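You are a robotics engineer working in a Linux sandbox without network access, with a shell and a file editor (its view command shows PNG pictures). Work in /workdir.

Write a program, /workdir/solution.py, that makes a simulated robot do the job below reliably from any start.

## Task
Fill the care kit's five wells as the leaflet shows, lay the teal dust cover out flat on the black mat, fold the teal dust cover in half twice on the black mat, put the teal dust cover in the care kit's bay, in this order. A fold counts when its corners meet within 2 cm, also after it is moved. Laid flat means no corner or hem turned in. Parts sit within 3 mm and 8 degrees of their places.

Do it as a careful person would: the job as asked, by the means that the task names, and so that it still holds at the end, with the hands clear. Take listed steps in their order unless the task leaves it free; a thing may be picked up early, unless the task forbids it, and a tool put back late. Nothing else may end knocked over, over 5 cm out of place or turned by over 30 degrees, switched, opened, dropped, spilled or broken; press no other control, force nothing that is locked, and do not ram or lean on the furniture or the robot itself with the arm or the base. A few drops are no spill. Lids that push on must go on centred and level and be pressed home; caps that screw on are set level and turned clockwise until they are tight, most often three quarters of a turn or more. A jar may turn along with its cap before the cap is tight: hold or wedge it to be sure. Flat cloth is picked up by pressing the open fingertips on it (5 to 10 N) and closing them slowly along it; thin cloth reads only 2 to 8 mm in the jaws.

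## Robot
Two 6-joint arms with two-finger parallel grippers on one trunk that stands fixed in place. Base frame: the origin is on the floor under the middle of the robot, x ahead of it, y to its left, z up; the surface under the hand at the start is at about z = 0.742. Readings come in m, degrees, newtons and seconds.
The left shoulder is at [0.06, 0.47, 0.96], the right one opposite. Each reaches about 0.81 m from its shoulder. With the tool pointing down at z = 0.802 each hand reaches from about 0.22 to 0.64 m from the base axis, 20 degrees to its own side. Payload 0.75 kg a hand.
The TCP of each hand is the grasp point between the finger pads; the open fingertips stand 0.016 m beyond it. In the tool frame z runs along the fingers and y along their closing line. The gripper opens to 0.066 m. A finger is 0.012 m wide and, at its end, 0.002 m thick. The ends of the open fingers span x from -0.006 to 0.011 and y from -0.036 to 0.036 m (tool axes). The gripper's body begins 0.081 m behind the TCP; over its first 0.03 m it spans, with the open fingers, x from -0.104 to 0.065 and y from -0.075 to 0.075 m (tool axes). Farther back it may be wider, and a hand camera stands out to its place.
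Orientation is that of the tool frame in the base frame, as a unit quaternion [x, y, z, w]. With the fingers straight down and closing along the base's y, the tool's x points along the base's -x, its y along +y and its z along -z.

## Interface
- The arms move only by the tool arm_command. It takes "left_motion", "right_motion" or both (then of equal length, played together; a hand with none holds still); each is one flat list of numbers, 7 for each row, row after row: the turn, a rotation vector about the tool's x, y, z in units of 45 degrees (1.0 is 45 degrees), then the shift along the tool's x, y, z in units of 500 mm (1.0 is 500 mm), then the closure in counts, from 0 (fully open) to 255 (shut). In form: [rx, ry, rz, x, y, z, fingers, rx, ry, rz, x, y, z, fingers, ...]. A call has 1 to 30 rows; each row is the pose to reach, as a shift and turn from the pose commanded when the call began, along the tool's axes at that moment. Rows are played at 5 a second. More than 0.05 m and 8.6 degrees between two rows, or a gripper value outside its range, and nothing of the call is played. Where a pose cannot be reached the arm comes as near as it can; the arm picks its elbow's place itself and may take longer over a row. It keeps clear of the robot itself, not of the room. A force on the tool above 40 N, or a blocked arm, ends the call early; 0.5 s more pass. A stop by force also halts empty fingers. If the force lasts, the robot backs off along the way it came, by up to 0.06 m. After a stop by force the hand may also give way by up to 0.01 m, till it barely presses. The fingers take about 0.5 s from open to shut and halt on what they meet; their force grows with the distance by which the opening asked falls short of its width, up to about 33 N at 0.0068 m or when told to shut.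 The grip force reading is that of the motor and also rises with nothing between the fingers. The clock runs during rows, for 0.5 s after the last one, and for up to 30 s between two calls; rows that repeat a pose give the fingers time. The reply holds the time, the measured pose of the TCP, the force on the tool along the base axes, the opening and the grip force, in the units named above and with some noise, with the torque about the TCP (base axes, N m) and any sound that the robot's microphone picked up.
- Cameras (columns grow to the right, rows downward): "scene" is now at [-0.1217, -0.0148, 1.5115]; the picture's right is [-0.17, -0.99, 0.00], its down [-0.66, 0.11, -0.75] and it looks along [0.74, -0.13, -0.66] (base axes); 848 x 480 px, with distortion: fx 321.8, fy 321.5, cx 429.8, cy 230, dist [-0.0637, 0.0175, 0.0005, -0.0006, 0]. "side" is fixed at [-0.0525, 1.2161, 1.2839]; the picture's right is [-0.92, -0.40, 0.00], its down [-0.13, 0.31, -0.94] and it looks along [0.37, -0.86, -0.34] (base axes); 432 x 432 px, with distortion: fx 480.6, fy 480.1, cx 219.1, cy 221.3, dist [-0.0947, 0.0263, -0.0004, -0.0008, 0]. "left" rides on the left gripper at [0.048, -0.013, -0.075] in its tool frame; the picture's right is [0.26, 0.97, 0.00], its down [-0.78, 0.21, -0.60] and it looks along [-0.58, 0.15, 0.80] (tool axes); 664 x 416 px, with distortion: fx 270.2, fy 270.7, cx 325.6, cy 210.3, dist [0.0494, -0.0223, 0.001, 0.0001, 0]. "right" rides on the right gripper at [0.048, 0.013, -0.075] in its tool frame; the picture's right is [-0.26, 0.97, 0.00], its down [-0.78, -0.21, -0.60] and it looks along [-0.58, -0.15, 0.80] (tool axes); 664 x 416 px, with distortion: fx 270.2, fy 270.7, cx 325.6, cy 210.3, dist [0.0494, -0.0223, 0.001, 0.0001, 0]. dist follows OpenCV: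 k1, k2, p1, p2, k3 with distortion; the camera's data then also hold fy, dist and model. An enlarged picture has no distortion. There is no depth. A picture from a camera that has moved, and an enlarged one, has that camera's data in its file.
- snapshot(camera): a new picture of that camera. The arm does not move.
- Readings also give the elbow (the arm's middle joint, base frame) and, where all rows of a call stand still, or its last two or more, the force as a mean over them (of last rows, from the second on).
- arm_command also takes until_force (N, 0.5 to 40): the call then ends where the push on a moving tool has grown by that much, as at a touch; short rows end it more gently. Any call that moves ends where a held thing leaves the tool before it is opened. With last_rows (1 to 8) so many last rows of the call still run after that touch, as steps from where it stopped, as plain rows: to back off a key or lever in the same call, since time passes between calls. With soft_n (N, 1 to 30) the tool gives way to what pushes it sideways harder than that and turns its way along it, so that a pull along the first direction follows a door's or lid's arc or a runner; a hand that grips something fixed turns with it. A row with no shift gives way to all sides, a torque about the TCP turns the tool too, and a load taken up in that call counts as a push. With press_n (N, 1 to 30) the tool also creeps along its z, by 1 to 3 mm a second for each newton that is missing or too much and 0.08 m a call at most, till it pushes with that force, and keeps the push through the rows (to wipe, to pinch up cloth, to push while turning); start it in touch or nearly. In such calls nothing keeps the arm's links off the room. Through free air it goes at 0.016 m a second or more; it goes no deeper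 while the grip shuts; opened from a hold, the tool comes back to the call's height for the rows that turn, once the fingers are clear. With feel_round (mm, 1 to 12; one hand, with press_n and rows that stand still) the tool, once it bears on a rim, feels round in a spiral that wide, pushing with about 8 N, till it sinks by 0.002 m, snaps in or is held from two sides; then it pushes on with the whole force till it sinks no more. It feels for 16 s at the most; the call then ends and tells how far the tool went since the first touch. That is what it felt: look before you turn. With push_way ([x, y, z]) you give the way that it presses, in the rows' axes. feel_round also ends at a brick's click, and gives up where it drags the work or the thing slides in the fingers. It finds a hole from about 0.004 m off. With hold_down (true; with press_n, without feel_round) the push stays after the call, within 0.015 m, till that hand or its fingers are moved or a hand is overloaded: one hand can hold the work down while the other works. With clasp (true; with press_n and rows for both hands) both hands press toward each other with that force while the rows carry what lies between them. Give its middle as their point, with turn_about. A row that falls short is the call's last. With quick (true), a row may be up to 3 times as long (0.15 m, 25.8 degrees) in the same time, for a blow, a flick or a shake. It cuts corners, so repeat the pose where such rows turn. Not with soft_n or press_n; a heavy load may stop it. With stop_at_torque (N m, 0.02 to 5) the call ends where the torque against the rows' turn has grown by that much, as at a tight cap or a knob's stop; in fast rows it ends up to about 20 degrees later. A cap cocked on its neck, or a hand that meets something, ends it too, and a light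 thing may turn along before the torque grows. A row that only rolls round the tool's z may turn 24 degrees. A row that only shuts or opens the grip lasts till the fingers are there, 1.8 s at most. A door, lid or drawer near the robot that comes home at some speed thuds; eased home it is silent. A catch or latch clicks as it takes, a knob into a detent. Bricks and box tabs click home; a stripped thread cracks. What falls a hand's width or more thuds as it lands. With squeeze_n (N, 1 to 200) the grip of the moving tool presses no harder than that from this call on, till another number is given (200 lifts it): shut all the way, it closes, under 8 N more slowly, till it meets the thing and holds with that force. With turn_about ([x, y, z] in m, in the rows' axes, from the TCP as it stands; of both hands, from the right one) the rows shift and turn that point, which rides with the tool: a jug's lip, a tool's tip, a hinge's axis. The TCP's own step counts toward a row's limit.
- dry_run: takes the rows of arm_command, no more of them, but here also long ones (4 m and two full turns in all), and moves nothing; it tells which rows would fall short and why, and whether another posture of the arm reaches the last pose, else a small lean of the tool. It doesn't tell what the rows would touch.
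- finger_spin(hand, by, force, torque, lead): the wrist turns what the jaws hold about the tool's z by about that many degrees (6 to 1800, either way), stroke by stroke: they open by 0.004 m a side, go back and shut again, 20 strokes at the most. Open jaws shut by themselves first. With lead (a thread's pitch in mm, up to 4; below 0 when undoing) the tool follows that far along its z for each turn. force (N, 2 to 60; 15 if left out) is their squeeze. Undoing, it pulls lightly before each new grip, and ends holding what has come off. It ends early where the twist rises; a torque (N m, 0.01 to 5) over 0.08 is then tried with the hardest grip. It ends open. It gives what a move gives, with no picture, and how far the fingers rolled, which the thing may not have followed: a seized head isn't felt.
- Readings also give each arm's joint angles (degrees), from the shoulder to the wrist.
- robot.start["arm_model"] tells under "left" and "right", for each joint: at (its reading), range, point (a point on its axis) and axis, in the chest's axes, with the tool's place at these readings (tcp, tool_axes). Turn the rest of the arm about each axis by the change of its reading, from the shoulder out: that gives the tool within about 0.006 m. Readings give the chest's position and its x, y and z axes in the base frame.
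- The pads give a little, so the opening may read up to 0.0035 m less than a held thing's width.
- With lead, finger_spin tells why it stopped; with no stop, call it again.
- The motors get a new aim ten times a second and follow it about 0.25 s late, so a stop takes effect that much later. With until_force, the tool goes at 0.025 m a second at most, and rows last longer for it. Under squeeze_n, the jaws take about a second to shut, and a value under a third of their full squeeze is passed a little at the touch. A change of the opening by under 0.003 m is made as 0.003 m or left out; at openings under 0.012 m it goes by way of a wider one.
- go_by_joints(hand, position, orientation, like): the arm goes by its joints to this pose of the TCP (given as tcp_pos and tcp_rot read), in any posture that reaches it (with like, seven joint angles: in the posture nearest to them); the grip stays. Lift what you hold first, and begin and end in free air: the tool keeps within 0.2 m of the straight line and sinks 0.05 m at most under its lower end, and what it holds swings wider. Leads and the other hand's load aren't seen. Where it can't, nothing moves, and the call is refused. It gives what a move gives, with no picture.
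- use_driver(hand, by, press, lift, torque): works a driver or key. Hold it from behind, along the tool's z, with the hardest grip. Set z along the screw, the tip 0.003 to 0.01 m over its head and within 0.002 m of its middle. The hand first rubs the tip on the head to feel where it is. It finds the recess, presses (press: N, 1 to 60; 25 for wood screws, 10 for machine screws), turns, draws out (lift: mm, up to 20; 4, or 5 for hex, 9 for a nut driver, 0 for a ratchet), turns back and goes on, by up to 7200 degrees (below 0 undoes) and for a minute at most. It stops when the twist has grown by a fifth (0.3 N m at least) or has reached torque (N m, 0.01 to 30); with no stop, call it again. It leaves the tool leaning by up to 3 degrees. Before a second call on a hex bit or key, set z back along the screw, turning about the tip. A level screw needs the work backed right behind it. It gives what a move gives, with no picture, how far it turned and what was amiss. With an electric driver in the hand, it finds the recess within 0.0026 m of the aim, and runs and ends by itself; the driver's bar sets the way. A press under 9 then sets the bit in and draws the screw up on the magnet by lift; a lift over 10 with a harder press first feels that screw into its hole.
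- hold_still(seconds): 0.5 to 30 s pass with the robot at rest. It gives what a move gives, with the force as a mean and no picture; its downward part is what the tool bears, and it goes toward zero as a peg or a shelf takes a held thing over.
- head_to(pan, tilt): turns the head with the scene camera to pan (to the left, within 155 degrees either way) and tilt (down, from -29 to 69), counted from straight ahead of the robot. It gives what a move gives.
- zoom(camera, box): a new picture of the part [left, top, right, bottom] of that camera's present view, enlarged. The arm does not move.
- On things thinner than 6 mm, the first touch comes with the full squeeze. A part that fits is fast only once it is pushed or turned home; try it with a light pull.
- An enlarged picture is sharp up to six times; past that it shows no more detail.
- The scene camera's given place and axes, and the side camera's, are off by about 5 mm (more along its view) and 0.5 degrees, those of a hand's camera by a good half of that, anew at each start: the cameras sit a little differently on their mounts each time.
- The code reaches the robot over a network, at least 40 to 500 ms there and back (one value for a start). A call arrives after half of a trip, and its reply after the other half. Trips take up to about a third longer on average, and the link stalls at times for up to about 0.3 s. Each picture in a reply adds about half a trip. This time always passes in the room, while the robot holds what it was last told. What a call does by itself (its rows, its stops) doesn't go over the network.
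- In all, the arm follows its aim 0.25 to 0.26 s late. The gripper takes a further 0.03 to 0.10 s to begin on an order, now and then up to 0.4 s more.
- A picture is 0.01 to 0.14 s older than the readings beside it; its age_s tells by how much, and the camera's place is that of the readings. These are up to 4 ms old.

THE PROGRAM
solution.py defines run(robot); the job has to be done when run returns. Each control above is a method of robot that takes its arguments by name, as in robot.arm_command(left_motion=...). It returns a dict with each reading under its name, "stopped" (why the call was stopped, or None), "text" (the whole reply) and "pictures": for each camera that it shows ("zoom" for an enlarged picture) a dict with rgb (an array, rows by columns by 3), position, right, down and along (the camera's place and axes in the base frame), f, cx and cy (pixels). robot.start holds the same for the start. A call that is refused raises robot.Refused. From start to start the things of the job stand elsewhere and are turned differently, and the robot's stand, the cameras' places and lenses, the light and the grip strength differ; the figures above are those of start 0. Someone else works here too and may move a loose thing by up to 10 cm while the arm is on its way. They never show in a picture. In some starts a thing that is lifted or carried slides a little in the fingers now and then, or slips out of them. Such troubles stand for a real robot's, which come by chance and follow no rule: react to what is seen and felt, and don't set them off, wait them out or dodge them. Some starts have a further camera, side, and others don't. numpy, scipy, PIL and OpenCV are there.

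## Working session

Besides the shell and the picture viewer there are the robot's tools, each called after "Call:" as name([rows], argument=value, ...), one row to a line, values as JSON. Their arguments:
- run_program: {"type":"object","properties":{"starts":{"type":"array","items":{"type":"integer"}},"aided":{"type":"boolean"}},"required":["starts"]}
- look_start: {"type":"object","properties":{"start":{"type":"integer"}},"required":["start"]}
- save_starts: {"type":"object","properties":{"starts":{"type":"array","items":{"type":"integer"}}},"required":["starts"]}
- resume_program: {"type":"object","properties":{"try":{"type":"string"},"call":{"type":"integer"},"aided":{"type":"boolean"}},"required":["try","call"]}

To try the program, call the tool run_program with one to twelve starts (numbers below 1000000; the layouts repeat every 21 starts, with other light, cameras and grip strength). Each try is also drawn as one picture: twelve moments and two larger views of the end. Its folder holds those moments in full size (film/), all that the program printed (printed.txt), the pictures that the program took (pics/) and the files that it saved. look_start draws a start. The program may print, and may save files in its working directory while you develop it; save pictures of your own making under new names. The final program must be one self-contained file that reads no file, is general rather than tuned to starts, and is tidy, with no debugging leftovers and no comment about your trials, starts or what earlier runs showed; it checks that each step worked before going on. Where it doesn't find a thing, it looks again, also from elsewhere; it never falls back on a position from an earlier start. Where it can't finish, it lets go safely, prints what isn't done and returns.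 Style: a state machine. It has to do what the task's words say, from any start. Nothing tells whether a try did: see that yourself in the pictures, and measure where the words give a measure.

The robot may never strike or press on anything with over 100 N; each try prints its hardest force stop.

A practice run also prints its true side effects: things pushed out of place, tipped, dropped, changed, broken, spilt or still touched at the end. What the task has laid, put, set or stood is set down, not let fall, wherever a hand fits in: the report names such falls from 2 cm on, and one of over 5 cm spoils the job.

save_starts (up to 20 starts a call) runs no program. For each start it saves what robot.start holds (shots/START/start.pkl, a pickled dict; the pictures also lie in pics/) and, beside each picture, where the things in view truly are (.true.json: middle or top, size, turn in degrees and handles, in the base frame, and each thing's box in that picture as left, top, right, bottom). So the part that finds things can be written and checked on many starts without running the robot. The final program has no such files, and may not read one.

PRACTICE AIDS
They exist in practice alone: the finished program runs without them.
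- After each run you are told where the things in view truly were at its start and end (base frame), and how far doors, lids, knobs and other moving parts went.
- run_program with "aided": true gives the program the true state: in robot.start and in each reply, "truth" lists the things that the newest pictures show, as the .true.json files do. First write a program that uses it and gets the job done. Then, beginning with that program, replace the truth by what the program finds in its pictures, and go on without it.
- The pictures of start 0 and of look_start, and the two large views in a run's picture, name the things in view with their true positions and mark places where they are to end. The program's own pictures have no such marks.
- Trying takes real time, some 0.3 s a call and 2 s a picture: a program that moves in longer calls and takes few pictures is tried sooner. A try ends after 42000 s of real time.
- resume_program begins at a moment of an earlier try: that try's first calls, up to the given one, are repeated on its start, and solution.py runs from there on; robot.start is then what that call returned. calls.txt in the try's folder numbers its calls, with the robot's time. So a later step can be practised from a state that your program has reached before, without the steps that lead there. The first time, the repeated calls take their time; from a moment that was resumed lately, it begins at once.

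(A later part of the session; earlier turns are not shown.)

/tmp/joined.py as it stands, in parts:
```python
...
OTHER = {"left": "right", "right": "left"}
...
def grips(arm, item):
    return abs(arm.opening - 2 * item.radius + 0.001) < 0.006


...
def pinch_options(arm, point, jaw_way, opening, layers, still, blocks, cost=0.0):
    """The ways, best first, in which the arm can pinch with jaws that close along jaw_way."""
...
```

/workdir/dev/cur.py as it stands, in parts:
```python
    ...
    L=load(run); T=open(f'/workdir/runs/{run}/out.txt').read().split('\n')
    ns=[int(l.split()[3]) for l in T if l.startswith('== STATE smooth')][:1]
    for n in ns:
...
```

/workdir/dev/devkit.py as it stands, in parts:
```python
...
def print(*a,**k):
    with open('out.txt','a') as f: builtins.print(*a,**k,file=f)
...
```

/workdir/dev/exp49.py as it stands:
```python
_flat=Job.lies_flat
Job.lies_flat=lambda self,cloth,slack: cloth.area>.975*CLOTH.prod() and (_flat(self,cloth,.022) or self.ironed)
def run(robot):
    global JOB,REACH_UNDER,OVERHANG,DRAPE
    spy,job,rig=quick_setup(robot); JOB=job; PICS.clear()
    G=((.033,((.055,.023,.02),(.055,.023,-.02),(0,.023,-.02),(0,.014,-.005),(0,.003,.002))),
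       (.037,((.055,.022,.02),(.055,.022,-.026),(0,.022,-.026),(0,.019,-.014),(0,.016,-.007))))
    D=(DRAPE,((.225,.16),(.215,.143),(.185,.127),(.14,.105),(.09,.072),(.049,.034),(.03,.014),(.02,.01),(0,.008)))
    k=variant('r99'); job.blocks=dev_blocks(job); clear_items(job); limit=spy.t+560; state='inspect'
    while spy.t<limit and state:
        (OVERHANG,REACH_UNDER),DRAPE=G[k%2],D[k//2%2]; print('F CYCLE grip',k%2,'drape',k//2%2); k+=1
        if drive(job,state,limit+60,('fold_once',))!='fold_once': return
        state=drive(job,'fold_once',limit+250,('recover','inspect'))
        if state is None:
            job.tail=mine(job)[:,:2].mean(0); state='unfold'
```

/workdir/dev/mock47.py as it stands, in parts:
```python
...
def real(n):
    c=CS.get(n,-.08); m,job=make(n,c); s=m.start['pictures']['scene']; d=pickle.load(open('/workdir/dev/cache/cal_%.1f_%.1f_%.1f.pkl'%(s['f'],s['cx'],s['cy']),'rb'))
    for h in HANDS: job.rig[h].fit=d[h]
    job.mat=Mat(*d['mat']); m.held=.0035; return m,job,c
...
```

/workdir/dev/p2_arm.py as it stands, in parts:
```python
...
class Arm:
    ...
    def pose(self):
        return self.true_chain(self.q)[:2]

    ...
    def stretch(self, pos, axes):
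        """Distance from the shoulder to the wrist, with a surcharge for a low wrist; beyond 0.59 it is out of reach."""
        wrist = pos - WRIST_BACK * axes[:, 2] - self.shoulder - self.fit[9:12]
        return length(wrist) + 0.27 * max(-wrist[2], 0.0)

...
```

```bash
cd /workdir/runs; for d in 099_start*; do grep -h -E '^(F (CYCLE|flat|strip|eye|shut|mat|bay)|TROUBLE|SLIP|   \[stopped|== STATE fold_once)' $d/out.txt | sed "s/^/${d#099_start} /" ; done | sed 's/s,y,z //; s/sides.*//; s/A force on the tool/F/; s/== STATE //' | cut -c1-120 
```

```text
0 F CYCLE grip 1 drape 1
0 fold_once 68 t 178
0 F flat z [ 5 16  3  5] 
0 F strip   near [-27 -10  11] far [-7 12  0] z [-21 -32   1   1] [2.5, 2.1]
0 F eye     top [35, 2, -19] bottom [11, 20, -31] finger [22, 55, 34] [2.5, 52.3]
0    [stopped] 89 stopped in row 8 (left hand): the force on the tool passed its limit at 58 N (the readings are from af
0 TROUBLE the hand was stopped at the table's edge: stopped in row 8 (left hand): the force on the tool passed its limit
0 F CYCLE grip 0 drape 0
0    [stopped] 133 stopped in row 9 (right hand): the held thing left the tool; the commanded pose is now the measured o
0 fold_once 174 t 442
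0 F flat z [ 1  4  2 14] 
0    [stopped] 177 stopped in row 9 (right hand): the held thing left the tool; the commanded pose is now the measured o
0 F strip   near [ 8  5 18] far [ 14 -33   6] z [-15 -33   7   1] [2.1, 2.1]
0 F eye     top [22, 21, -15] bottom [28, 15, -34] finger [23, 55, 29] [2.1, 55.0]
0 F shut    top [-23, 0, 8] bottom [23, 16, -30] finger [3, -3, 5] [2.1, 1.7]
0 F mat     [[17, 5, 24], [-113, -52, 37], [59, 8, 5], [37, 39, 1]] GAP 184 
0 F bay     [[18, 2, 26], [-122, -22, 30], [60, -10, 12], [44, 29, 3]] GAP 183 from bay [-67.  38.]
0 F CYCLE grip 1 drape 0
0 TROUBLE no hand can pinch the dust cover where it lies
0 TROUBLE no hand can pinch the dust cover where it lies
0 TROUBLE no hand can pinch the dust cover where it lies
0 TROUBLE no hand can pinch the dust cover where it lies
0 TROUBLE no hand can pinch the dust cover where it lies
0 TROUBLE no hand can pinch the dust cover where it lies
0 TROUBLE no hand can pinch the dust cover where it lies
0 TROUBLE no hand can pinch the dust cover where it lies
0 TROUBLE no hand can pinch the dust cover where it lies
0 TROUBLE no hand can pinch the dust cover where it lies
1 F CYCLE grip 1 drape 0
1    [stopped] 16 stopped in row 10 (left hand): the held thing left the tool; the commanded pose is now the measured on
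1 fold_once 107 t 294
1 F flat z [ 2 17  4  4] 
1 F strip   near [-11  10   6] far [-3 16  4] z [-24 -30   5   1] [1.9, 2.2]
1 F eye     top [28, 23, -25] bottom [14, 15, -31] finger [23, 55, 30] [1.9, 52.3]
1    [stopped] 128 stopped in row 8 (left hand): the force on the tool passed its limit at 55 N (the readings are from a
1 TROUBLE the hand was stopped at the table's edge: stopped in row 8 (left hand): the force on the tool passed its limit
1 F CYCLE grip 0 drape 1
1    [stopped] 157 stopped in row 14 (right hand): the held thing left the tool; the commanded pose is now the measured 
10 F CYCLE grip 0 drape 0
10 fold_once 174 t 517
10 F flat z [ 1 13  1  4] 
10 F strip   near [-4  2  8] far [ 2 19  4] z [-19 -27   5   1] [2.0, 2.0]
10 F eye     top [24, 17, -19] bottom [21, 16, -27] finger [23, 55, 29] [2.0, 54.7]
10    [stopped] 196 stopped in row 10 (right hand): the force on the tool passed its limit at 40 N (the readings are fro
10 TROUBLE the hand was stopped at the table's edge: stopped in row 10 (right hand): the force on the tool passed its li
10 F CYCLE grip 1 drape 0
10    [stopped] 225 stopped in row 12 (right hand): the held thing left the tool; the commanded pose is now the measured
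11 F CYCLE grip 1 drape 0
11    [stopped] 20 stopped in row 4 (right hand): the held thing left the tool; the commanded pose is now the measured o
11 SLIP the load slipped out of the fingers
11 SLIP the load slipped out of the fingers
11 fold_once 80 t 216
11 F flat z [16 16  1 12] 
11    [stopped] 83 stopped in row 2 (right hand): the held thing left the tool; the commanded pose is now the measured o
11 F strip   near [-1  2 21] far [-2  5  0] z [ -5 -26   1   1] [2.0, 2.2]
11 F eye     top [37, 17, -5] bottom [36, 16, -26] finger [22, 55, 29] [2.0, 54.9]
11    [stopped] 104 stopped in row 8 (right hand): the force on the tool passed its limit at 41 N (the readings are from
11 TROUBLE the hand was stopped at the table's edge: stopped in row 8 (right hand): the force on the tool passed its lim
11 F CYCLE grip 0 drape 1
11 fold_once 169 t 433
11 F flat z [2 1 1 2] 
11 F strip   near [ -5 -13  -5] far [  2 -27   0] z [-12  -7   2   2] [2.2, 2.2]
11 F eye     top [29, 1, -13] bottom [27, 17, -8] finger [23, 55, 30] [2.2, 52.4]
11 F shut    top [3, -8, -1] bottom [16, 12, 7] finger [3, -2, 4] [2.2, 2.0]
11 F mat     [[30, 14, 22], [-113, -70, 16], [44, 14, 2], [39, 42, 3]] GAP 190 
11 TROUBLE the fingers do not get hold of the whole packet
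11 F CYCLE grip 1 drape 1
12 F CYCLE grip 1 drape 1
12 fold_once 99 t 277
12 F flat z [ 1  1  1 15] 
12 F strip   near [2 2 3] far [-1  6  4] z [-26 -29   5   1] [2.3, 2.3]
12 F eye     top [18, 16, -26] bottom [19, 14, -29] finger [24, 55, 28] [2.3, 55.1]
12    [stopped] 121 stopped in row 6 (right hand): the force on the tool passed its limit at 40 N (the readings are from
12 TROUBLE the hand was stopped at the table's edge: stopped in row 6 (right hand): the force on the tool passed its lim
12 F CYCLE grip 0 drape 0
12 fold_once 232 t 630
12 F flat z [ 1  1  7 15] 
12 F strip   near [12 -3  7] far [-4  8  6] z [-12 -19   7   1] [2.2, 2.4]
12 F eye     top [13, 16, -13] bottom [24, 17, -20] finger [25, 55, 29] [2.2, 54.8]
12    [stopped] 254 stopped in row 7 (right hand): the force on the tool passed its limit at 52 N (the readings are from
12 TROUBLE the hand was stopped at the table's edge: stopped in row 7 (right hand): the force on the tool passed its lim
13 F CYCLE grip 0 drape 0
13 fold_once 97 t 261
13 F flat z [1 8 1 8] 
13 F strip   near [ 4 17 -3] far [-1 15  0] z [-16 -13   1   1] [2.1, 2.3]
13 F eye     top [22, 20, -17] bottom [22, 3, -14] finger [23, 55, 30] [2.1, 52.5]
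13    [stopped] 118 stopped in row 11 (left hand): the force on the tool passed its limit at 40 N (the readings are from
13 TROUBLE the hand was stopped at the table's edge: stopped in row 11 (left hand): the force on the tool passed its lim
13 F CYCLE grip 1 drape 0
13    [stopped] 179 stopped in row 8 (left hand): the held thing left the tool; the commanded pose is now the measured o
13    [stopped] 180 stopped in row 4 (left hand): the held thing left the tool; the commanded pose is now the measured o
13 fold_once 249 t 626
13 F flat z [10 10  2 12] 
13    [stopped] 252 stopped in row 2 (right hand): the held thing left the tool; the commanded pose is now the measured 
13    [stopped] 253 stopped in row 8 (left hand): the held thing left the tool; the commanded pose is now the measured o
16 F CYCLE grip 0 drape 1
16 fold_once 67 t 185
16 F flat z [1 1 1 2] 
16    [stopped] 70 stopped in row 10 (left hand): the held thing left the tool; the commanded pose is now the measured o
16 F strip   near [1 2 2] far [2 1 3] z [-20 -22   4   1] [2.2, 1.9]
16 F eye     top [27, 17, -21] bottom [26, 15, -24] finger [23, 55, 28] [2.2, 55.1]
16    [stopped] 94 stopped in row 7 (right hand): the force on the tool passed its limit at 40 N (the readings are from 
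16 TROUBLE the hand was stopped at the table's edge: stopped in row 7 (right hand): the force on the tool passed its lim
16 F CYCLE grip 1 drape 1
16 fold_once 163 t 425
16 F flat z [ 1  3  1 20] 
16 F strip   near [-1  4  4] far [3 5 6] z [-21 -25   7   1] [1.6, 2.2]
16 F eye     top [30, 17, -23] bottom [28, 13, -27] finger [23, 55, 32] [1.6, 52.4]
16    [stopped] 186 stopped in row 7 (right hand): the force on the tool passed its limit at 40 N (the readings are from
16 TROUBLE the hand was stopped at the table's edge: stopped in row 7 (right hand): the force on the tool passed its lim
16 F CYCLE grip 0 drape 0
16 fold_once 255 t 652
16 F flat z [ 4 20  2 22] 
16    [stopped] 258 stopped in row 3 (left hand): the held thing left the tool; the commanded pose is now the measured o
16    [stopped] 259 stopped in row 9 (right hand): the held thing left the tool; the commanded pose is now the measured 
16 F strip   near [-10   5  14] far [18 -3 13] z [-11 -25  14   1] [2.2, 2.2]
16 F eye     top [26, 19, -11] bottom [14, 16, -26] finger [24, 55, 29] [2.2, 52.4]
16    [stopped] 283 stopped in row 7 (right hand): the force on the tool passed its limit at 68 N (the readings are from
16 TROUBLE the hand was stopped at the table's edge: stopped in row 7 (right hand): the force on the tool passed its lim
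2 F CYCLE grip 1 drape 1
2 fold_once 100 t 281
2 F flat z [ 3  9  1 10] 
2 F strip   near [0 4 8] far [2 5 1] z [-16 -24   2   1] [2.2, 2.2]
2 F eye     top [34, 20, -16] bottom [33, 17, -24] finger [21, 55, 31] [2.2, 52.5]
2    [stopped] 123 stopped in row 8 (right hand): the force on the tool passed its limit at 61 N (the readings are from 
2 TROUBLE the hand was stopped at the table's edge: stopped in row 8 (right hand): the force on the tool passed its limi
2 F CYCLE grip 0 drape 0
2    [stopped] 154 stopped in row 9 (left hand): the held thing left the tool; the commanded pose is now the measured on
2    [stopped] 175 stopped in row 6 (right hand): the held thing left the tool; the commanded pose is now the measured o
3 F CYCLE grip 0 drape 1
3 fold_once 68 t 180
3 F flat z [2 1 4 9] 
3 F strip   near [10 11  5] far [ 11 -16   4] z [-12 -17   5   1] [2.1, 2.3]
3 F eye     top [28, 23, -12] bottom [34, 10, -18] finger [21, 55, 30] [2.1, 54.7]
3    [stopped] 91 stopped in row 10 (right hand): the force on the tool passed its limit at 40 N (the readings are from 
3 TROUBLE the hand was stopped at the table's edge: stopped in row 10 (right hand): the force on the tool passed its lim
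3 F CYCLE grip 1 drape 1
3 fold_once 171 t 434
3 F flat z [ 1 18  1 23] 
3 F strip   near [-20  -8  11] far [-8 -4  2] z [-20 -31   3   1] [2.3, 2.1]
3 F eye     top [37, 2, -19] bottom [20, 15, -31] finger [23, 55, 29] [2.3, 54.7]
3    [stopped] 194 stopped in row 8 (right hand): the force on the tool passed its limit at 43 N (the readings are from 
3 TROUBLE the hand was stopped at the table's edge: stopped in row 8 (right hand): the force on the tool passed its limi
3 F CYCLE grip 0 drape 0
4 F CYCLE grip 1 drape 0
4    [stopped] 29 stopped in row 5 (left hand): the held thing left the tool; the commanded pose is now the measured one
4 SLIP the load slipped out of the fingers
4 fold_once 97 t 305
4 F flat z [ 1 12  1  7] 
4 F strip   near [-9  6 13] far [-2 17  0] z [-15 -28   1   1] [1.9, 2.2]
4 F eye     top [27, 18, -15] bottom [16, 15, -28] finger [19, 55, 32] [1.9, 55.1]
4    [stopped] 120 stopped in row 8 (right hand): the force on the tool passed its limit at 48 N (the readings are from 
4 TROUBLE the hand was stopped at the table's edge: stopped in row 8 (right hand): the force on the tool passed its limi
4 F CYCLE grip 0 drape 1
6    [stopped] 9 stopped in row 6 (left hand): the force on the tool passed its limit at 40 N (the readings are from aft
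6 F CYCLE grip 0 drape 1
6 fold_once 210 t 572
6 F flat z [6 1 1 6] 
6 F strip   near [-10 -12  -3] far [-12  14   0] z [-1  2  1  1] [2.3, 2.0]
6 F eye     top [34, 8, -7] bottom [25, 23, -5] finger [24, 55, 30] [2.2, 52.4]
6    [stopped] 232 stopped in row 11 (left hand): the force on the tool passed its limit at 40 N (the readings are from 
6 TROUBLE the hand was stopped at the table's edge: stopped in row 11 (left hand): the force on the tool passed its limi
7 F CYCLE grip 0 drape 0
7 fold_once 129 t 369
7 F flat z [7 1 1 4] 
7    [stopped] 132 stopped in row 10 (left hand): the held thing left the tool; the commanded pose is now the measured o
7 F strip   near [-4  8  1] far [-4 16  0] z [-23 -24   1   1] [2.0, 2.0]
7 F eye     top [24, 17, -25] bottom [19, 10, -25] finger [23, 55, 30] [2.0, 52.2]
7    [stopped] 153 stopped in row 11 (right hand): the force on the tool passed its limit at 42 N (the readings are from
7 TROUBLE the hand was stopped at the table's edge: stopped in row 11 (right hand): the force on the tool passed its lim
7 F CYCLE grip 1 drape 0
```

```bash
cd /workdir/dev; cp p8c_fold.py old_p8c_X2.txt
cat > mock50.py <<'EOF'
from mock47 import *
for n in (0,6,1,3,4,7,2):
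    m,job,c=real(n); x,y=job.mat.centre; rig=job.rig; far='left' if y>0 else 'right'
    for dy in (0,.02):
        yy=y-np.sign(y)*dy; out=[]
        for name,px in ((OTHER[far],x-.165+.024),(far,x+.135-.026)):
            r=[]
            for off in (0,10,-10,20,-20,30,-30):
                P=list(itertools.islice(pinch_options(rig[name],np.array([px,yy]),90+off,.052,(1,1),0,job.blocks),1))
                if P: r.append((off,round(P[0].azimuth),P[0].tilt,round(rig[name].stretch(*P[0].pose()),3)))
            out.append(r[:2])
        print(n,c,dy,out)
EOF
python3 mock50.py; sed -n '/def stretch/,/^    def [a-z]*(/p' p2_arm.py | head -20; sed -n '/^def leaned/,/^def /p;/^def hand_gap/,/^def /p;/^def travel/,$p' p4_plan.py
```

```text
0 0.12 0 [[(20, 20, 34, np.float64(0.584)), (30, 30, 34, np.float64(0.568))], [(0, 0, 20, np.float64(0.575)), (10, 10, 28, np.float64(0.569))]]
0 0.12 0.02 [[(10, 10, 28, np.float64(0.587)), (20, 20, 28, np.float64(0.573))], [(0, 0, 28, np.float64(0.57)), (10, 10, 34, np.float64(0.574))]]
6 0.12 0 [[(20, 20, 34, np.float64(0.583)), (30, 30, 34, np.float64(0.568))], [(0, 0, 20, np.float64(0.576)), (10, 10, 28, np.float64(0.57))]]
6 0.12 0.02 [[(10, 10, 28, np.float64(0.587)), (20, 20, 28, np.float64(0.573))], [(0, 0, 28, np.float64(0.571)), (10, 10, 34, np.float64(0.575))]]
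1 0.07 0 [[(0, 0, 20, np.float64(0.584)), (10, 10, 20, np.float64(0.573))], [(0, 0, 34, np.float64(0.587)), (-10, -10, 34, np.float64(0.574))]]
1 0.07 0.02 [[(0, 0, 20, np.float64(0.565)), (10, 10, 10, np.float64(0.572))], [(-10, -10, 40, np.float64(0.577)), (-20, -20, 34, np.float64(0.578))]]
3 -0.08 0 [[(0, 0, 34, np.float64(0.588)), (-10, -10, 28, np.float64(0.574))], [(0, 0, 34, np.float64(0.574)), (10, 10, 28, np.float64(0.574))]]
3 -0.08 0.02 [[(0, 0, 20, np.float64(0.577)), (10, 10, 28, np.float64(0.588))], [(0, 0, 34, np.float64(0.588)), (10, 10, 34, np.float64(0.575))]]
4 -0.08 0 [[(0, 0, 28, np.float64(0.584)), (-10, -10, 28, np.float64(0.568))], [(0, 0, 34, np.float64(0.577)), (10, 10, 28, np.float64(0.577))]]
4 -0.08 0.02 [[(0, 0, 20, np.float64(0.571)), (10, 10, 20, np.float64(0.583))], [(0, 0, 40, np.float64(0.583)), (10, 10, 34, np.float64(0.578))]]
7 -0.08 0 [[(0, 0, 34, np.float64(0.586)), (-10, -10, 28, np.float64(0.572))], [(0, 0, 34, np.float64(0.581)), (10, 10, 34, np.float64(0.569))]]
7 -0.08 0.02 [[(0, 0, 20, np.float64(0.575)), (10, 10, 20, np.float64(0.587))], [(0, 0, 40, np.float64(0.586)), (10, 10, 40, np.float64(0.571))]]
2 -0.18 0 [[], [(0, 0, 10, np.float64(0.575)), (10, 10, 10, np.float64(0.572))]]
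2 -0.18 0.02 [[], [(0, 0, 20, np.float64(0.557)), (10, 10, 20, np.float64(0.551))]]
    def stretch(self, pos, axes):
        """Distance from the shoulder to the wrist, with a surcharge for a low wrist; beyond 0.59 it is out of reach."""
        wrist = pos - WRIST_BACK * axes[:, 2] - self.shoulder - self.fit[9:12]
        return length(wrist) + 0.27 * max(-wrist[2], 0.0)

    def bearing(self, pos):
def hand_gap(pose, opening, blocks):
    """The least distance from the hand to the blocks, and from all of it but the fingers to the mat."""
    body = pose[0] + BODY_POINTS @ pose[1].T
    fingers = pose[0] + finger_points(opening) @ pose[1].T
    return min(body[:, 2].min() - MAT_Z, least_gap(blocks, np.vstack([body, fingers])))


def forearm_gap(arm, q, blocks):
def leaned(arm, tip, axes, stretch=0.575):
    """The pose with the fingers' ends at tip, its axes swung away from the shoulder just enough to reach there."""
    pivot = at(-normal_of(way(arm.bearing(tip))), 0.0)
    poses = [tip_pose(tip, rot(pivot * math.radians(swing)) @ axes) for swing in range(0, 112, 2)]
    stretches = np.array([arm.stretch(*pose) for pose in poses])
    return poses[int(np.argmax(stretches <= max(stretch, stretches.min())))]


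def lifted(arm, pose, z):
def travel(rig, goals, blocks, opening=None, floor=0.9):
    """Takes empty hands up, across and down to their goal poses."""
    for _ in range(3):
        for name in goals:
            arm = rig[name]
            if arm.adrift:
                tip = at(arm.tip, max(arm.tip[2], floor))
                rig.move({name: [leaned(arm, tip, arm.pose[1])]})
                rig.jump(name, arm.q)
        postures = route(rig, goals, blocks, (floor, floor + 0.07, floor + 0.15))
        if rig.follow(postures, opening):
            return rig.arrive(postures)
    raise Trouble(f"the hand was stopped on its way: {rig.stopped}")
```

```bash
cd /workdir/dev && wc -l p*.py devkit.py hooksx.py exp49.py && cat p8c_fold.py
```

```text
   168 p1_base.py
   330 p2_arm.py
   181 p3_survey.py
   139 p4_plan.py
   238 p5_items.py
   165 p6_cloth.py
   119 p7_moves.py
   218 p7_pinch.py
    95 p7_stroke.py
   359 p8a_items.py
   174 p8b_spread.py
   188 p8c_fold.py
    12 pk.py
   206 devkit.py
    60 hooksx.py
    15 exp49.py
  2667 total
    # ------------------------------------------------------------ folding and stowing

    def see_folded(self, size, tag):
        """The cloth's outline, which has to be about a rectangle of this size."""
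        self.park()
        cloth = self.see_cloth(tag)
        sides = cloth.rectangle()[2]
        if abs(sides - size).max() > 0.07 or not 0.75 < cloth.area / size.prod() < 1.45:
            raise Trouble("the dust cover has come out of its fold")
        return cloth

    def take_best(self, options):
        """Pinches in the best of these ways that keeps the hands apart; returns the pinches, or None after a miss."""
        choices = sorted(itertools.product(*options.values()), key=lambda plans: sum(plan.cost for plan in plans))
        for plans in choices:
            if len(plans) == 1 or between_hands(plans[0].pose(), plans[1].pose(), plans[0].opening) > 0.02:
                pinches = dict(zip(options, plans))
                return pinches if self.take(pinches) else None
        raise Trouble("the hands cannot pinch the dust cover where it lies")

    def fold_once(self):
        """Both hands pinch up the line midway between the long hems, and lay the hanging halves down as one strip.

        The strip runs away from the robot, with its hems toward the hand that is to turn its near corners over.
        """
        rig, cloth = self.rig, self.cloth
        self.turner, self.ironed = "left" if self.mat.centre[1] > 0 else "right", False
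        side, box, corners, options = SIDE[self.turner], cloth.box(), cloth.corners(), {}
        across, along = unit(box[1] - box[0]), unit(box[0] - box[3])
        for name, ends in zip(HANDS, (corners[:2], corners[:1:-1])):
            out = SIDE[name] * along
            hems = [cloth.edge(end - 0.06 * out, sign * across) for end, sign in zip(ends, (-1, 1))]
            middle = cloth.edge(np.mean(hems, 0) + 0.06 * out, out)
            plans = pinch_options(rig[name], middle - INSET * out, heading(across), 0.052, (1, 1), 0, self.blocks)
            options[name] = [plan for plan in plans if wrap(plan.azimuth) * side > 0]
        hook("flat", self)
        pinches = self.take_best(options)
        if pinches is None:
            return "inspect"
        hook("ridge", self, "ridge", pinches)
        crease = pinches[self.turner].point - pinches[OTHER[self.turner]].point
        self.along = way(side * STRIP_TURN)
        self.out = side * normal_of(self.along)
        start, turn = (rig["left"].tip + rig["right"].tip)[:2] / 2, side * STRIP_TURN - heading(crease)
        goal = [self.mat.centre[0] - TABLE_EDGE - OVERHANG, STRIP_ASIDE * side] - 0.143 * self.out
        goal += (INSET + length(crease) / 2) * self.along
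        carry(rig, held_path(rig, pinches, [(start, 0.1, 0)]), 0.1)
        hook("ridge", self, "half", pinches)
        for plan in pinches.values():
            plan.tilt = 0
        carry(rig, held_path(rig, pinches, [(start, 0.18, 0), ((start + goal) / 2 + 0.09 * self.out, 0.18, turn / 2),
                                            (goal + DRAPE[0][0] * self.out, 0.175, turn)]), 0.11)
        rig.wait(0.6)
        hook("pairs", self, "hanging")
        carry(rig, held_path(rig, pinches, [(goal + left * self.out, rise, turn) for left, rise in DRAPE]), 0.08)
        hook("pairs", self, "strip")
        let_go(rig, {self.turner: -self.out}, 0.04)
        return "take_corner"

    def see_corner(self, near, along, tag):
        """The strip's outer corner near this point, at the end that faces this way."""
        view = [near + ahead * along + aside * self.out for ahead in (-0.12, 0.06) for aside in (-0.19, 0.06)]
        camera = self.rig.enlarge(at(view, MAT_Z))
        cloth = find_cloth(camera, MAT_Z + 0.003)
        if cloth is None:
            raise Trouble("the dust cover is not in sight")
        corner = cloth.outer_corner(near, along, self.out)
        hook("corner", self, camera, tag, near, corner)
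        return corner

    def take_corner(self):
        """One hand keeps its pinch on the crease; the other slips a finger under the two overhanging corners and grips them."""
        rig, name, side, opening = self.rig, self.turner, SIDE[self.turner], 0.054
        holder = rig[OTHER[name]]
        corner = self.see_corner(holder.tip[:2] - INSET * self.along + 0.145 * self.out, -self.along, "near")
        edge = np.array([self.mat.centre[0] - TABLE_EDGE, corner[1] - side * 0.022])
        spots = [at(edge + [-outside, side * aside], MAT_Z + height) for aside, outside, height in REACH_UNDER]
        carry(rig, {holder.name: [tip_pose(holder.tip, rot(at(self.along, 0.0) * side * math.radians(16)) @ holder.pose[1])]})
        travel(rig, {name: flat_pose(spots[0] + 0.01 * UP, flat_axes(side, -110, 50), opening)}, self.blocks, opening)
        hook("eye", self, name, "eye")
        for direction in range(-106, -130, -3):
            axes = flat_axes(side, direction, 50)
            way_in = rig.trace({name: [flat_pose(spot, axes, opening) for spot in spots]}, 0.05, 36)
            if rig.allows(name, way_in[name]):
                break
        hook("note", "direction", direction)
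        if not rig.follow(way_in):
            raise Trouble(f"the hand was stopped at the table's edge: {rig.stopped}")
        hook("eye", self, name, "under")
        rig.move({name: [flat_pose(spots[-1] + 0.002 * UP, axes, 0.0)]}, 0.03, opening=0.0)
        rig.jaws([name], 0.0)
        hook("eye", self, name, "shut")
        if not holds(rig[name]):
            raise Slip("the fingers missed the dust cover's corners")
        return "fold_twice"

    def fold_twice(self):
        """Both hands turn the strip's near half over like a page, and set its corners on the far ones."""
        rig, name, side, along, out = self.rig, self.turner, SIDE[self.turner], self.along, self.out
        turner, holder = rig[name], rig[OTHER[name]]
        start, azimuth, direction = holder.tip[:2], azimuth_of(holder.pose[1]), side * heading(turner.pose[1][:, 2])
        apart = (turner.tip[:2] - start) @ out

        def turn_page(steps, speed):
            paths = {holder.name: [], name: []}
            for spot, rise, share in steps:
                lean = rot(at(along, 0.0) * side * math.radians(np.interp(share, [0, 0.5, 1], [16, 35, 12])))
                tip = at(spot, MAT_Z + rise + np.interp(share, [0.7, 1], [0, 0.013]))
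                paths[holder.name].append(leaned(holder, tip, lean @ attitude(azimuth - side * min(108, 135 * share)), 0.585))
                axes = flat_axes(side, direction + (STRIP_TURN - 74 - direction) * share, 50 - 5 * share, 180 * share)
                spot = spot + (apart + 0.004 * share) * out + 0.01 * share * along
                paths[name].append(leaned(turner, at(spot, MAT_Z + rise), axes, 0.585))
            carry(rig, paths, speed)

        turn_page([(start + ahead * along - 0.09 * rise * out, rise, share) for ahead, rise, share in RAISING], 0.1)
        self.tail = self.see_corner(start + 0.275 * along + 0.145 * out, along, "tail")
        goal = self.tail - (INSET + 0.002) * along - (0.017 + apart) * out
        hook("both", self, name, "top")
        turn_page([(goal + ahead * along, rise, share) for ahead, rise, share in LANDING[:4]], 0.085)
        hook("both", self, name, "hover")
        turn_page([(goal + ahead * along, rise, share) for ahead, rise, share in LANDING[4:]], 0.085)
        hook("both", self, name, "landed")
        tip, axes = turner.tip, turner.pose[1]
        back = -at(unit(axes[:2, 2]), 0.0)
        rig.move({name: [flat_pose(tip, axes, 0.016)]}, 0.02, opening=0.016)
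        rig.move({name: [flat_pose(tip + 0.035 * back, axes, 0.016), flat_pose(tip + 0.05 * back + 0.05 * UP, axes, 0.016)]}, 0.05)
        rig.move({name: [tip_pose(tip + 0.08 * back + 0.14 * UP, flat_axes(side, -70, 65, 110))]})
        let_go(rig, {holder.name: -out}, 0.04)
        return "stow"

    def trail_path(self, stroke, out):
        """Poses that lead the packet by its spine, which faces this way, round toward the case and low over the rim."""
        spot, turn, bend = stroke.pin + 0.04 * out, 270 - heading(stroke.out) % 360, 270 - heading(out) % 360
        steps = [(stroke.pin, 0.03, 0), (spot, 0.035, 0)]
        for share in (0.25, 0.5, 0.75, 1.0):
            spot = spot + 0.035 * way(heading(out) + bend * (1.1 * share + 0.2))
            steps.append((spot, 0.035 + 0.04 * share, turn * share))
        steps += [(self.kit.bay + [-0.025, aside], height, turn) for aside, height in INTO_BAY]
        return [stroke.carried(*step) for step in steps]

    def stow(self):
        """The right hand takes the packet by its spine and trails it into the bay, so that the corners stay stacked."""
        rig, cloth = self.rig, self.see_folded(PACKET, "packet")
        hook("stack", self, "mat")
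        self.see_kit()
        middle, out, sides = cloth.rectangle()
        out = -out * np.sign(out[0])
        near = middle + out * (sides[1] / 2 - 0.04)
        near = np.mean([cloth.edge(near + side * sides[0] / 2, side) for side in (normal_of(out), -normal_of(out))], 0)
        spine = cloth.edge(near + 0.03 * out, out) + 0.003 * out
        stroke = plan_stroke(rig, "right", spine, out, 0.03, 4, self.blocks, lambda stroke: self.trail_path(stroke, out))
        if not scoop(rig, stroke, self.blocks, 0.0029):
            raise Trouble("the fingers do not get hold of the whole packet")
        carry(rig, {"right": self.trail_path(stroke, out)}, 0.09)
        hook("stack", self, "laid")
        let_go(rig, {"right": np.zeros(2)}, 0.025)
        self.park()
        hook("bay", self)
        hook("stack", self, "bay")
        return None

    def unfold(self):
        """Pinches the top layer of the folded cloth, so that it falls open when lifted."""
        self.park()
        cloth, options = self.see_cloth("unfold"), []
        for corner, name, jaw_way in itertools.product(cloth.corners(), HANDS, range(0, 180, 30)):
            spot = corner + 0.055 * unit(cloth.centre - corner)
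            for plan in itertools.islice(pinch_options(self.rig[name], spot, jaw_way, 0.052, (3, 3), 0, self.blocks), 1):
                missed = sum(length(point - spot) < 0.03 for point in self.missed)
                options.append((0.3 * plan.cost + missed + 20 * length(spot - self.tail), name, plan))
        if not options:
            raise Trouble("no hand can pinch the dust cover where it lies")
        _, name, plan = min(options, key=lambda option: option[0])
        if not self.take({name: plan}):
            return "unfold"
        self.holder = name
        return "trail"

    def recover(self):
        """After a slip: trails what one hand still holds, or else looks afresh."""
        held = [name for name in HANDS if holds(self.rig[name])]
        if not held:
            self.put_down(HANDS)
            return "inspect"
        self.holder = held[0] if len(held) == 1 else self.turner or held[0]
        let_go(self.rig, {OTHER[self.holder]: np.zeros(2)})
        self.park([OTHER[self.holder]])
        return "trail"
```

```bash
cd /workdir/dev && cat p7_pinch.py
```

```text
# ---------------------------------------------------------------- handling the cloth

STIFFNESS = np.array([340.0, 340.0, 340.0, 100.0, 100.0, 100.0])  # N m a radian, for each joint
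PRESS = 7.0
LAYER = 0.002
DECK = Block((0.0, 0.0), 0.895, half=(0.157, 0.8))  # the robot's own


class Slip(Trouble):
    """What a hand held has left it."""


class Pinch:
    """Where and how a hand pinches cloth.

    layers counts the cloth under the finger on the tool's -y and +y side; still is the side (-1 or 1) whose
    finger stays put while the other sweeps, or 0 if both move.
    """

    def __init__(self, point, azimuth, tilt, opening, layers, still=0, cost=0.0):
        self.point, self.azimuth, self.tilt, self.opening = np.array(point[:2], float), azimuth, tilt, opening
        self.layers, self.still, self.cost = layers, still, cost
        self.base = MAT_Z

    def pose(self, rise=0.0, opening=None):
        """The tool's pose once the jaws have closed to this opening."""
        opening = max(self.opening if opening is None else opening, 2 * LAYER * max(*self.layers, 1))
        low, high = (max(LAYER * count - 0.001, 0.0006) for count in self.layers)
        bank = float(np.clip((high - low) / opening, -0.12, 0.12))
        centre = self.point + self.still * way(self.azimuth + 90) * (self.opening - opening) / 2
        level = (low + high) / 2 + self.still * (high - low - bank * opening) / 2
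        level += 0.005 * abs(math.sin(math.radians(self.tilt)))
        return tip_pose(at(centre, self.base + level + rise), attitude(self.azimuth, self.tilt, math.degrees(bank)))

    def shut(self):
        """Where the fingers meet."""
        return self.point + self.still * way(self.azimuth + 90) * self.opening / 2


def azimuth_of(axes):
    return heading(axes[:, 1]) - 90


def upright(arm, tip, azimuth):
    """The pose with the fingers' ends at tip, as upright as the reach and as near the azimuth as the wrist allows."""
    bearing = arm.bearing(tip)
    return leaned(arm, np.asarray(tip, float), attitude(bearing + np.clip(wrap(azimuth - bearing), -120, 120)))


def pinch_options(arm, point, jaw_way, opening, layers, still, blocks, cost=0.0):
    """The ways, best first, in which the arm can pinch with jaws that close along jaw_way."""
    options = []
    for flip in (1, -1):
        azimuth = jaw_way - 90 * flip
        swing = wrap(azimuth - arm.bearing(point))
        for tilt in (-40, -34, -28, -20, -10, 0, 10, 20, 28, 34, 40) if abs(swing) < 165 else ():
            plan = Pinch(point, azimuth, tilt, opening, layers[::flip], still * flip)
            stretch = [arm.stretch(*plan.pose(0.0, width)) for width in (opening, 0.0)]
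            plan.cost = cost + (tilt / 25) ** 2 + (swing / 80) ** 2 + max(0, max(stretch) - 0.57) * 80
            if min(stretch) > 0.24 and max(stretch) < 0.588:
                options.append(plan)
    for plan in sorted(options, key=lambda plan: plan.cost):
        if hand_gap(plan.pose(), opening, blocks) > 0.005:
            q = arm.posture(*plan.pose())
            if q is not None and abs(q[5]) < 2.88 and q[4] > 0.3 and forearm_gap(arm, q, blocks) > 0.01:
                yield plan


def plan_pinch(arm, outline, spot, jaw_way, blocks, weight, facing):
    """The best way for this arm to pinch the cloth at the spot, with jaws closing about along jaw_way; or None.

    If facing is a point, the hand's azimuth has to be toward it.
    """
    plans = []
    for off in sorted(range(-60, 61, 10), key=abs):
        cost = weight * (off / 20) ** 2
        if all(cost < plan.cost for plan in plans):
            point, opening = outline.bite(spot, jaw_way + off, 0.056)
            layers = (outline.inside(point + np.outer([-1, 1], way(jaw_way + off)) * opening / 2) > 0).astype(int)
            options = pinch_options(arm, point, jaw_way + off, opening, layers, layers[1] - layers[0], blocks, cost)
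            plans += itertools.islice((plan for plan in options
                                       if facing is None or way(plan.azimuth) @ unit(facing[:2] - spot) > -0.1), 1)
    return min(plans, key=lambda plan: plan.cost, default=None)


def plan_tip_pinch(arm, outline, tip, blocks, facing=None):
    """A pinch astride a pointed tip, or across the edge of a blunt one."""
    pointed = tip.angle < 118
    spot = tip.point + tip.inward * (0.022 if tip.angle < 85 else 0.016)
    return plan_pinch(arm, outline, spot, heading(tip.inward) + 90 * pointed, blocks, 1.0 if pointed else 0.3, facing)


def holds(arm):
    return arm.grip > 250 and arm.opening > 0.0003


def pressed(rig, postures, openings, forces):
    """Rows that follow the postures while the jaws change and the fingertips press down with these forces."""
    tracks = {}
    for name, track in postures.items():
        tracks[name] = rig.aims(name, track, openings.get(name))
        for row, q, force in zip(tracks[name], track[1:], np.linspace(*forces, len(track))[1:]):
            pos, _, points, ways = rig[name].chain(q)
            row[:6] -= force * Arm.jacobian(pos, points, ways)[2] / STIFFNESS
    return tracks


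def touch_down(rig, poses, force):
    """Lowers the fingertips to these poses and presses; returns the postures at which they touch."""
    descent = rig.trace({name: [pose] for name, pose in poses.items()}, 0.035, 36)
    tracks = pressed(rig, descent, {}, (0.0, 0.0))
    for name, track in tracks.items():
        pos, _, points, ways = rig[name].chain(descent[name][-1])
        track.append(track[-1] - np.r_[force * Arm.jacobian(pos, points, ways)[2] / STIFFNESS, 0])
    rig.send(tracks)
    return {name: track[-1] for name, track in descent.items()}


def pinch(rig, plans, blocks):
    """Presses the open fingertips down, closes them slowly and lifts a little; returns the hands that hold cloth."""
    travel(rig, {name: plan.pose(0.035) for name, plan in plans.items()}, blocks,
           {name: plan.opening for name, plan in plans.items()})
    return pinch_here(rig, plans)


def pinch_here(rig, plans):
    hook("hover", rig, plans)
    postures = {name: [q] for name, q in touch_down(rig, {name: plan.pose() for name, plan in plans.items()}, PRESS).items()}
    hook("down", rig, plans)
    for share in np.linspace(1, 0, 17)[1:]:
        for name, plan in plans.items():
            q = rig[name].solve(*plan.pose(0.0, share * plan.opening), postures[name][-1])
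            postures[name].append(postures[name][-1] if q is None else q)
    tracks = pressed(rig, postures, dict.fromkeys(plans, 0.0), (PRESS, 0.7 * PRESS))
    while tracks and not rig.send(tracks):
        done = max(int(min(np.interp(-rig[name].opening, [-plan.opening, 0], [0, 16]) for name, plan in plans.items())),
                   20 - len(next(iter(tracks.values()))))
        tracks = {name: track[done - 16:] for name, track in tracks.items()} if done < 16 else None
    hook("shut", rig, plans)
    rig.jaws(plans, 0.0)
    for _ in range(3):
        if rig.move({name: [plan.pose(0.035, 0.0)] for name, plan in plans.items()}, speed=0.05, opening=0.0):
            break
    hook("lift", rig, plans)
    return [name for name in plans if holds(rig[name])]


def carry_along(rig, postures, holders=None):
    """Moves hands, of which these or all hold something, and goes on after a stop as long as they still hold it."""
    for _ in range(4):
        arrived = rig.follow(postures)
        if not all(holds(rig[name]) for name in holders or postures):
            raise Slip("the load slipped out of the fingers")
        if arrived:
            return
        done = int(np.argmin(sum(length(np.array(track) - rig[name].q) for name, track in postures.items())))
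        postures = {name: [rig[name].q] + track[min(done + 1, len(track) - 1):] for name, track in postures.items()}
    raise Trouble(f"the hand keeps being stopped: {rig.stopped}")


def carry(rig, paths, speed=0.13):
    carry_along(rig, rig.trace(paths, speed, 36))


def held_path(rig, pinches, steps):
    """Poses that carry what these pinches hold, taut and as one piece, through steps of (place, rise, turn)."""
    poses = {name: plan.pose(0.0, 0.0) for name, plan in pinches.items()}
    tips = {name: pos + axes @ TIP for name, (pos, axes) in poses.items()}
    middle, paths = np.mean(list(tips.values()), 0), {}
    for name, (_, axes) in poses.items():
        offset = tips[name] - middle + 0.0013 * unit(tips[name] - middle)
        turns = [rot(UP * math.radians(turn)) for *_, turn in steps]
        paths[name] = [leaned(rig[name], at(place, middle[2] + rise) + turn @ offset, turn @ axes, 0.585)
                       for (place, rise, _), turn in zip(steps, turns)]
    return paths


def let_go(rig, aways, opening=0.03):
    """Opens the jaws, each toward the given direction while its other finger stays put, and lifts them clear."""
    starts = {}
    for name, away in aways.items():
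        axes = rig[name].pose[1]
        shift = axes[:, 1] * float(np.clip(3 * (at(away, 0.0) @ axes[:, 1]), -1, 1)) * opening / 2
        starts[name] = rig[name].tip + at(shift, max(shift[2], 0.0) + 0.001), axes
    rig.move({name: [leaned(rig[name], tip, axes, 0.588)] for name, (tip, axes) in starts.items()}, 0.02, opening=opening)
    rig.move({name: [leaned(rig[name], tip + at(aways[name] * out, up), axes, 0.588) for out, up in ((0.004, 0.025), (0.01, 0.06))]
              for name, (tip, axes) in starts.items()}, speed=0.08, opening=opening)


def flat_axes(side, direction, dip, roll=0.0):
    """Tool axes for a flat grip from the left or the right: one finger above the other, pointing down by dip."""
    return attitude(side * direction, 90 - dip) @ rot([0, 0, -side * math.radians(90 + roll)])


def flat_pose(tip, axes, opening):
    """The pose that puts the end of the lower finger at tip."""
    return tip_pose(tip + axes[:, 1] * np.sign(axes[2, 1]) * opening / 2, axes)


def draw_out(rig, names, opening=0.018):
    """Opens leaning jaws above their lower fingers, and draws them back from the cloth."""
    paths = {}
    for name in names:
        tip, axes = rig[name].tip, rig[name].pose[1]
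        tip = tip + axes[:, 1] * np.clip(3 * axes[2, 1], -1, 1) * opening / 2
        paths[name] = [leaned(rig[name], tip - back * axes[:, 2], axes, 0.588) for back in (0.0, 0.07)]
    rig.move({name: path[:1] for name, path in paths.items()}, 0.02, opening=opening)
    rig.move({name: path[1:] for name, path in paths.items()}, 0.06)


def pointing_in(arm, tip, dip, roll):
    """The pose at tip in which the fingers point across to the other side, as far as the reach allows."""
    for direction in range(-90, -44, 2):
        axes = flat_axes(SIDE[arm.name], direction, dip, roll)
        if arm.stretch(*tip_pose(tip, axes)) < 0.58:
            break
    return leaned(arm, np.asarray(tip), axes, 0.582)
```

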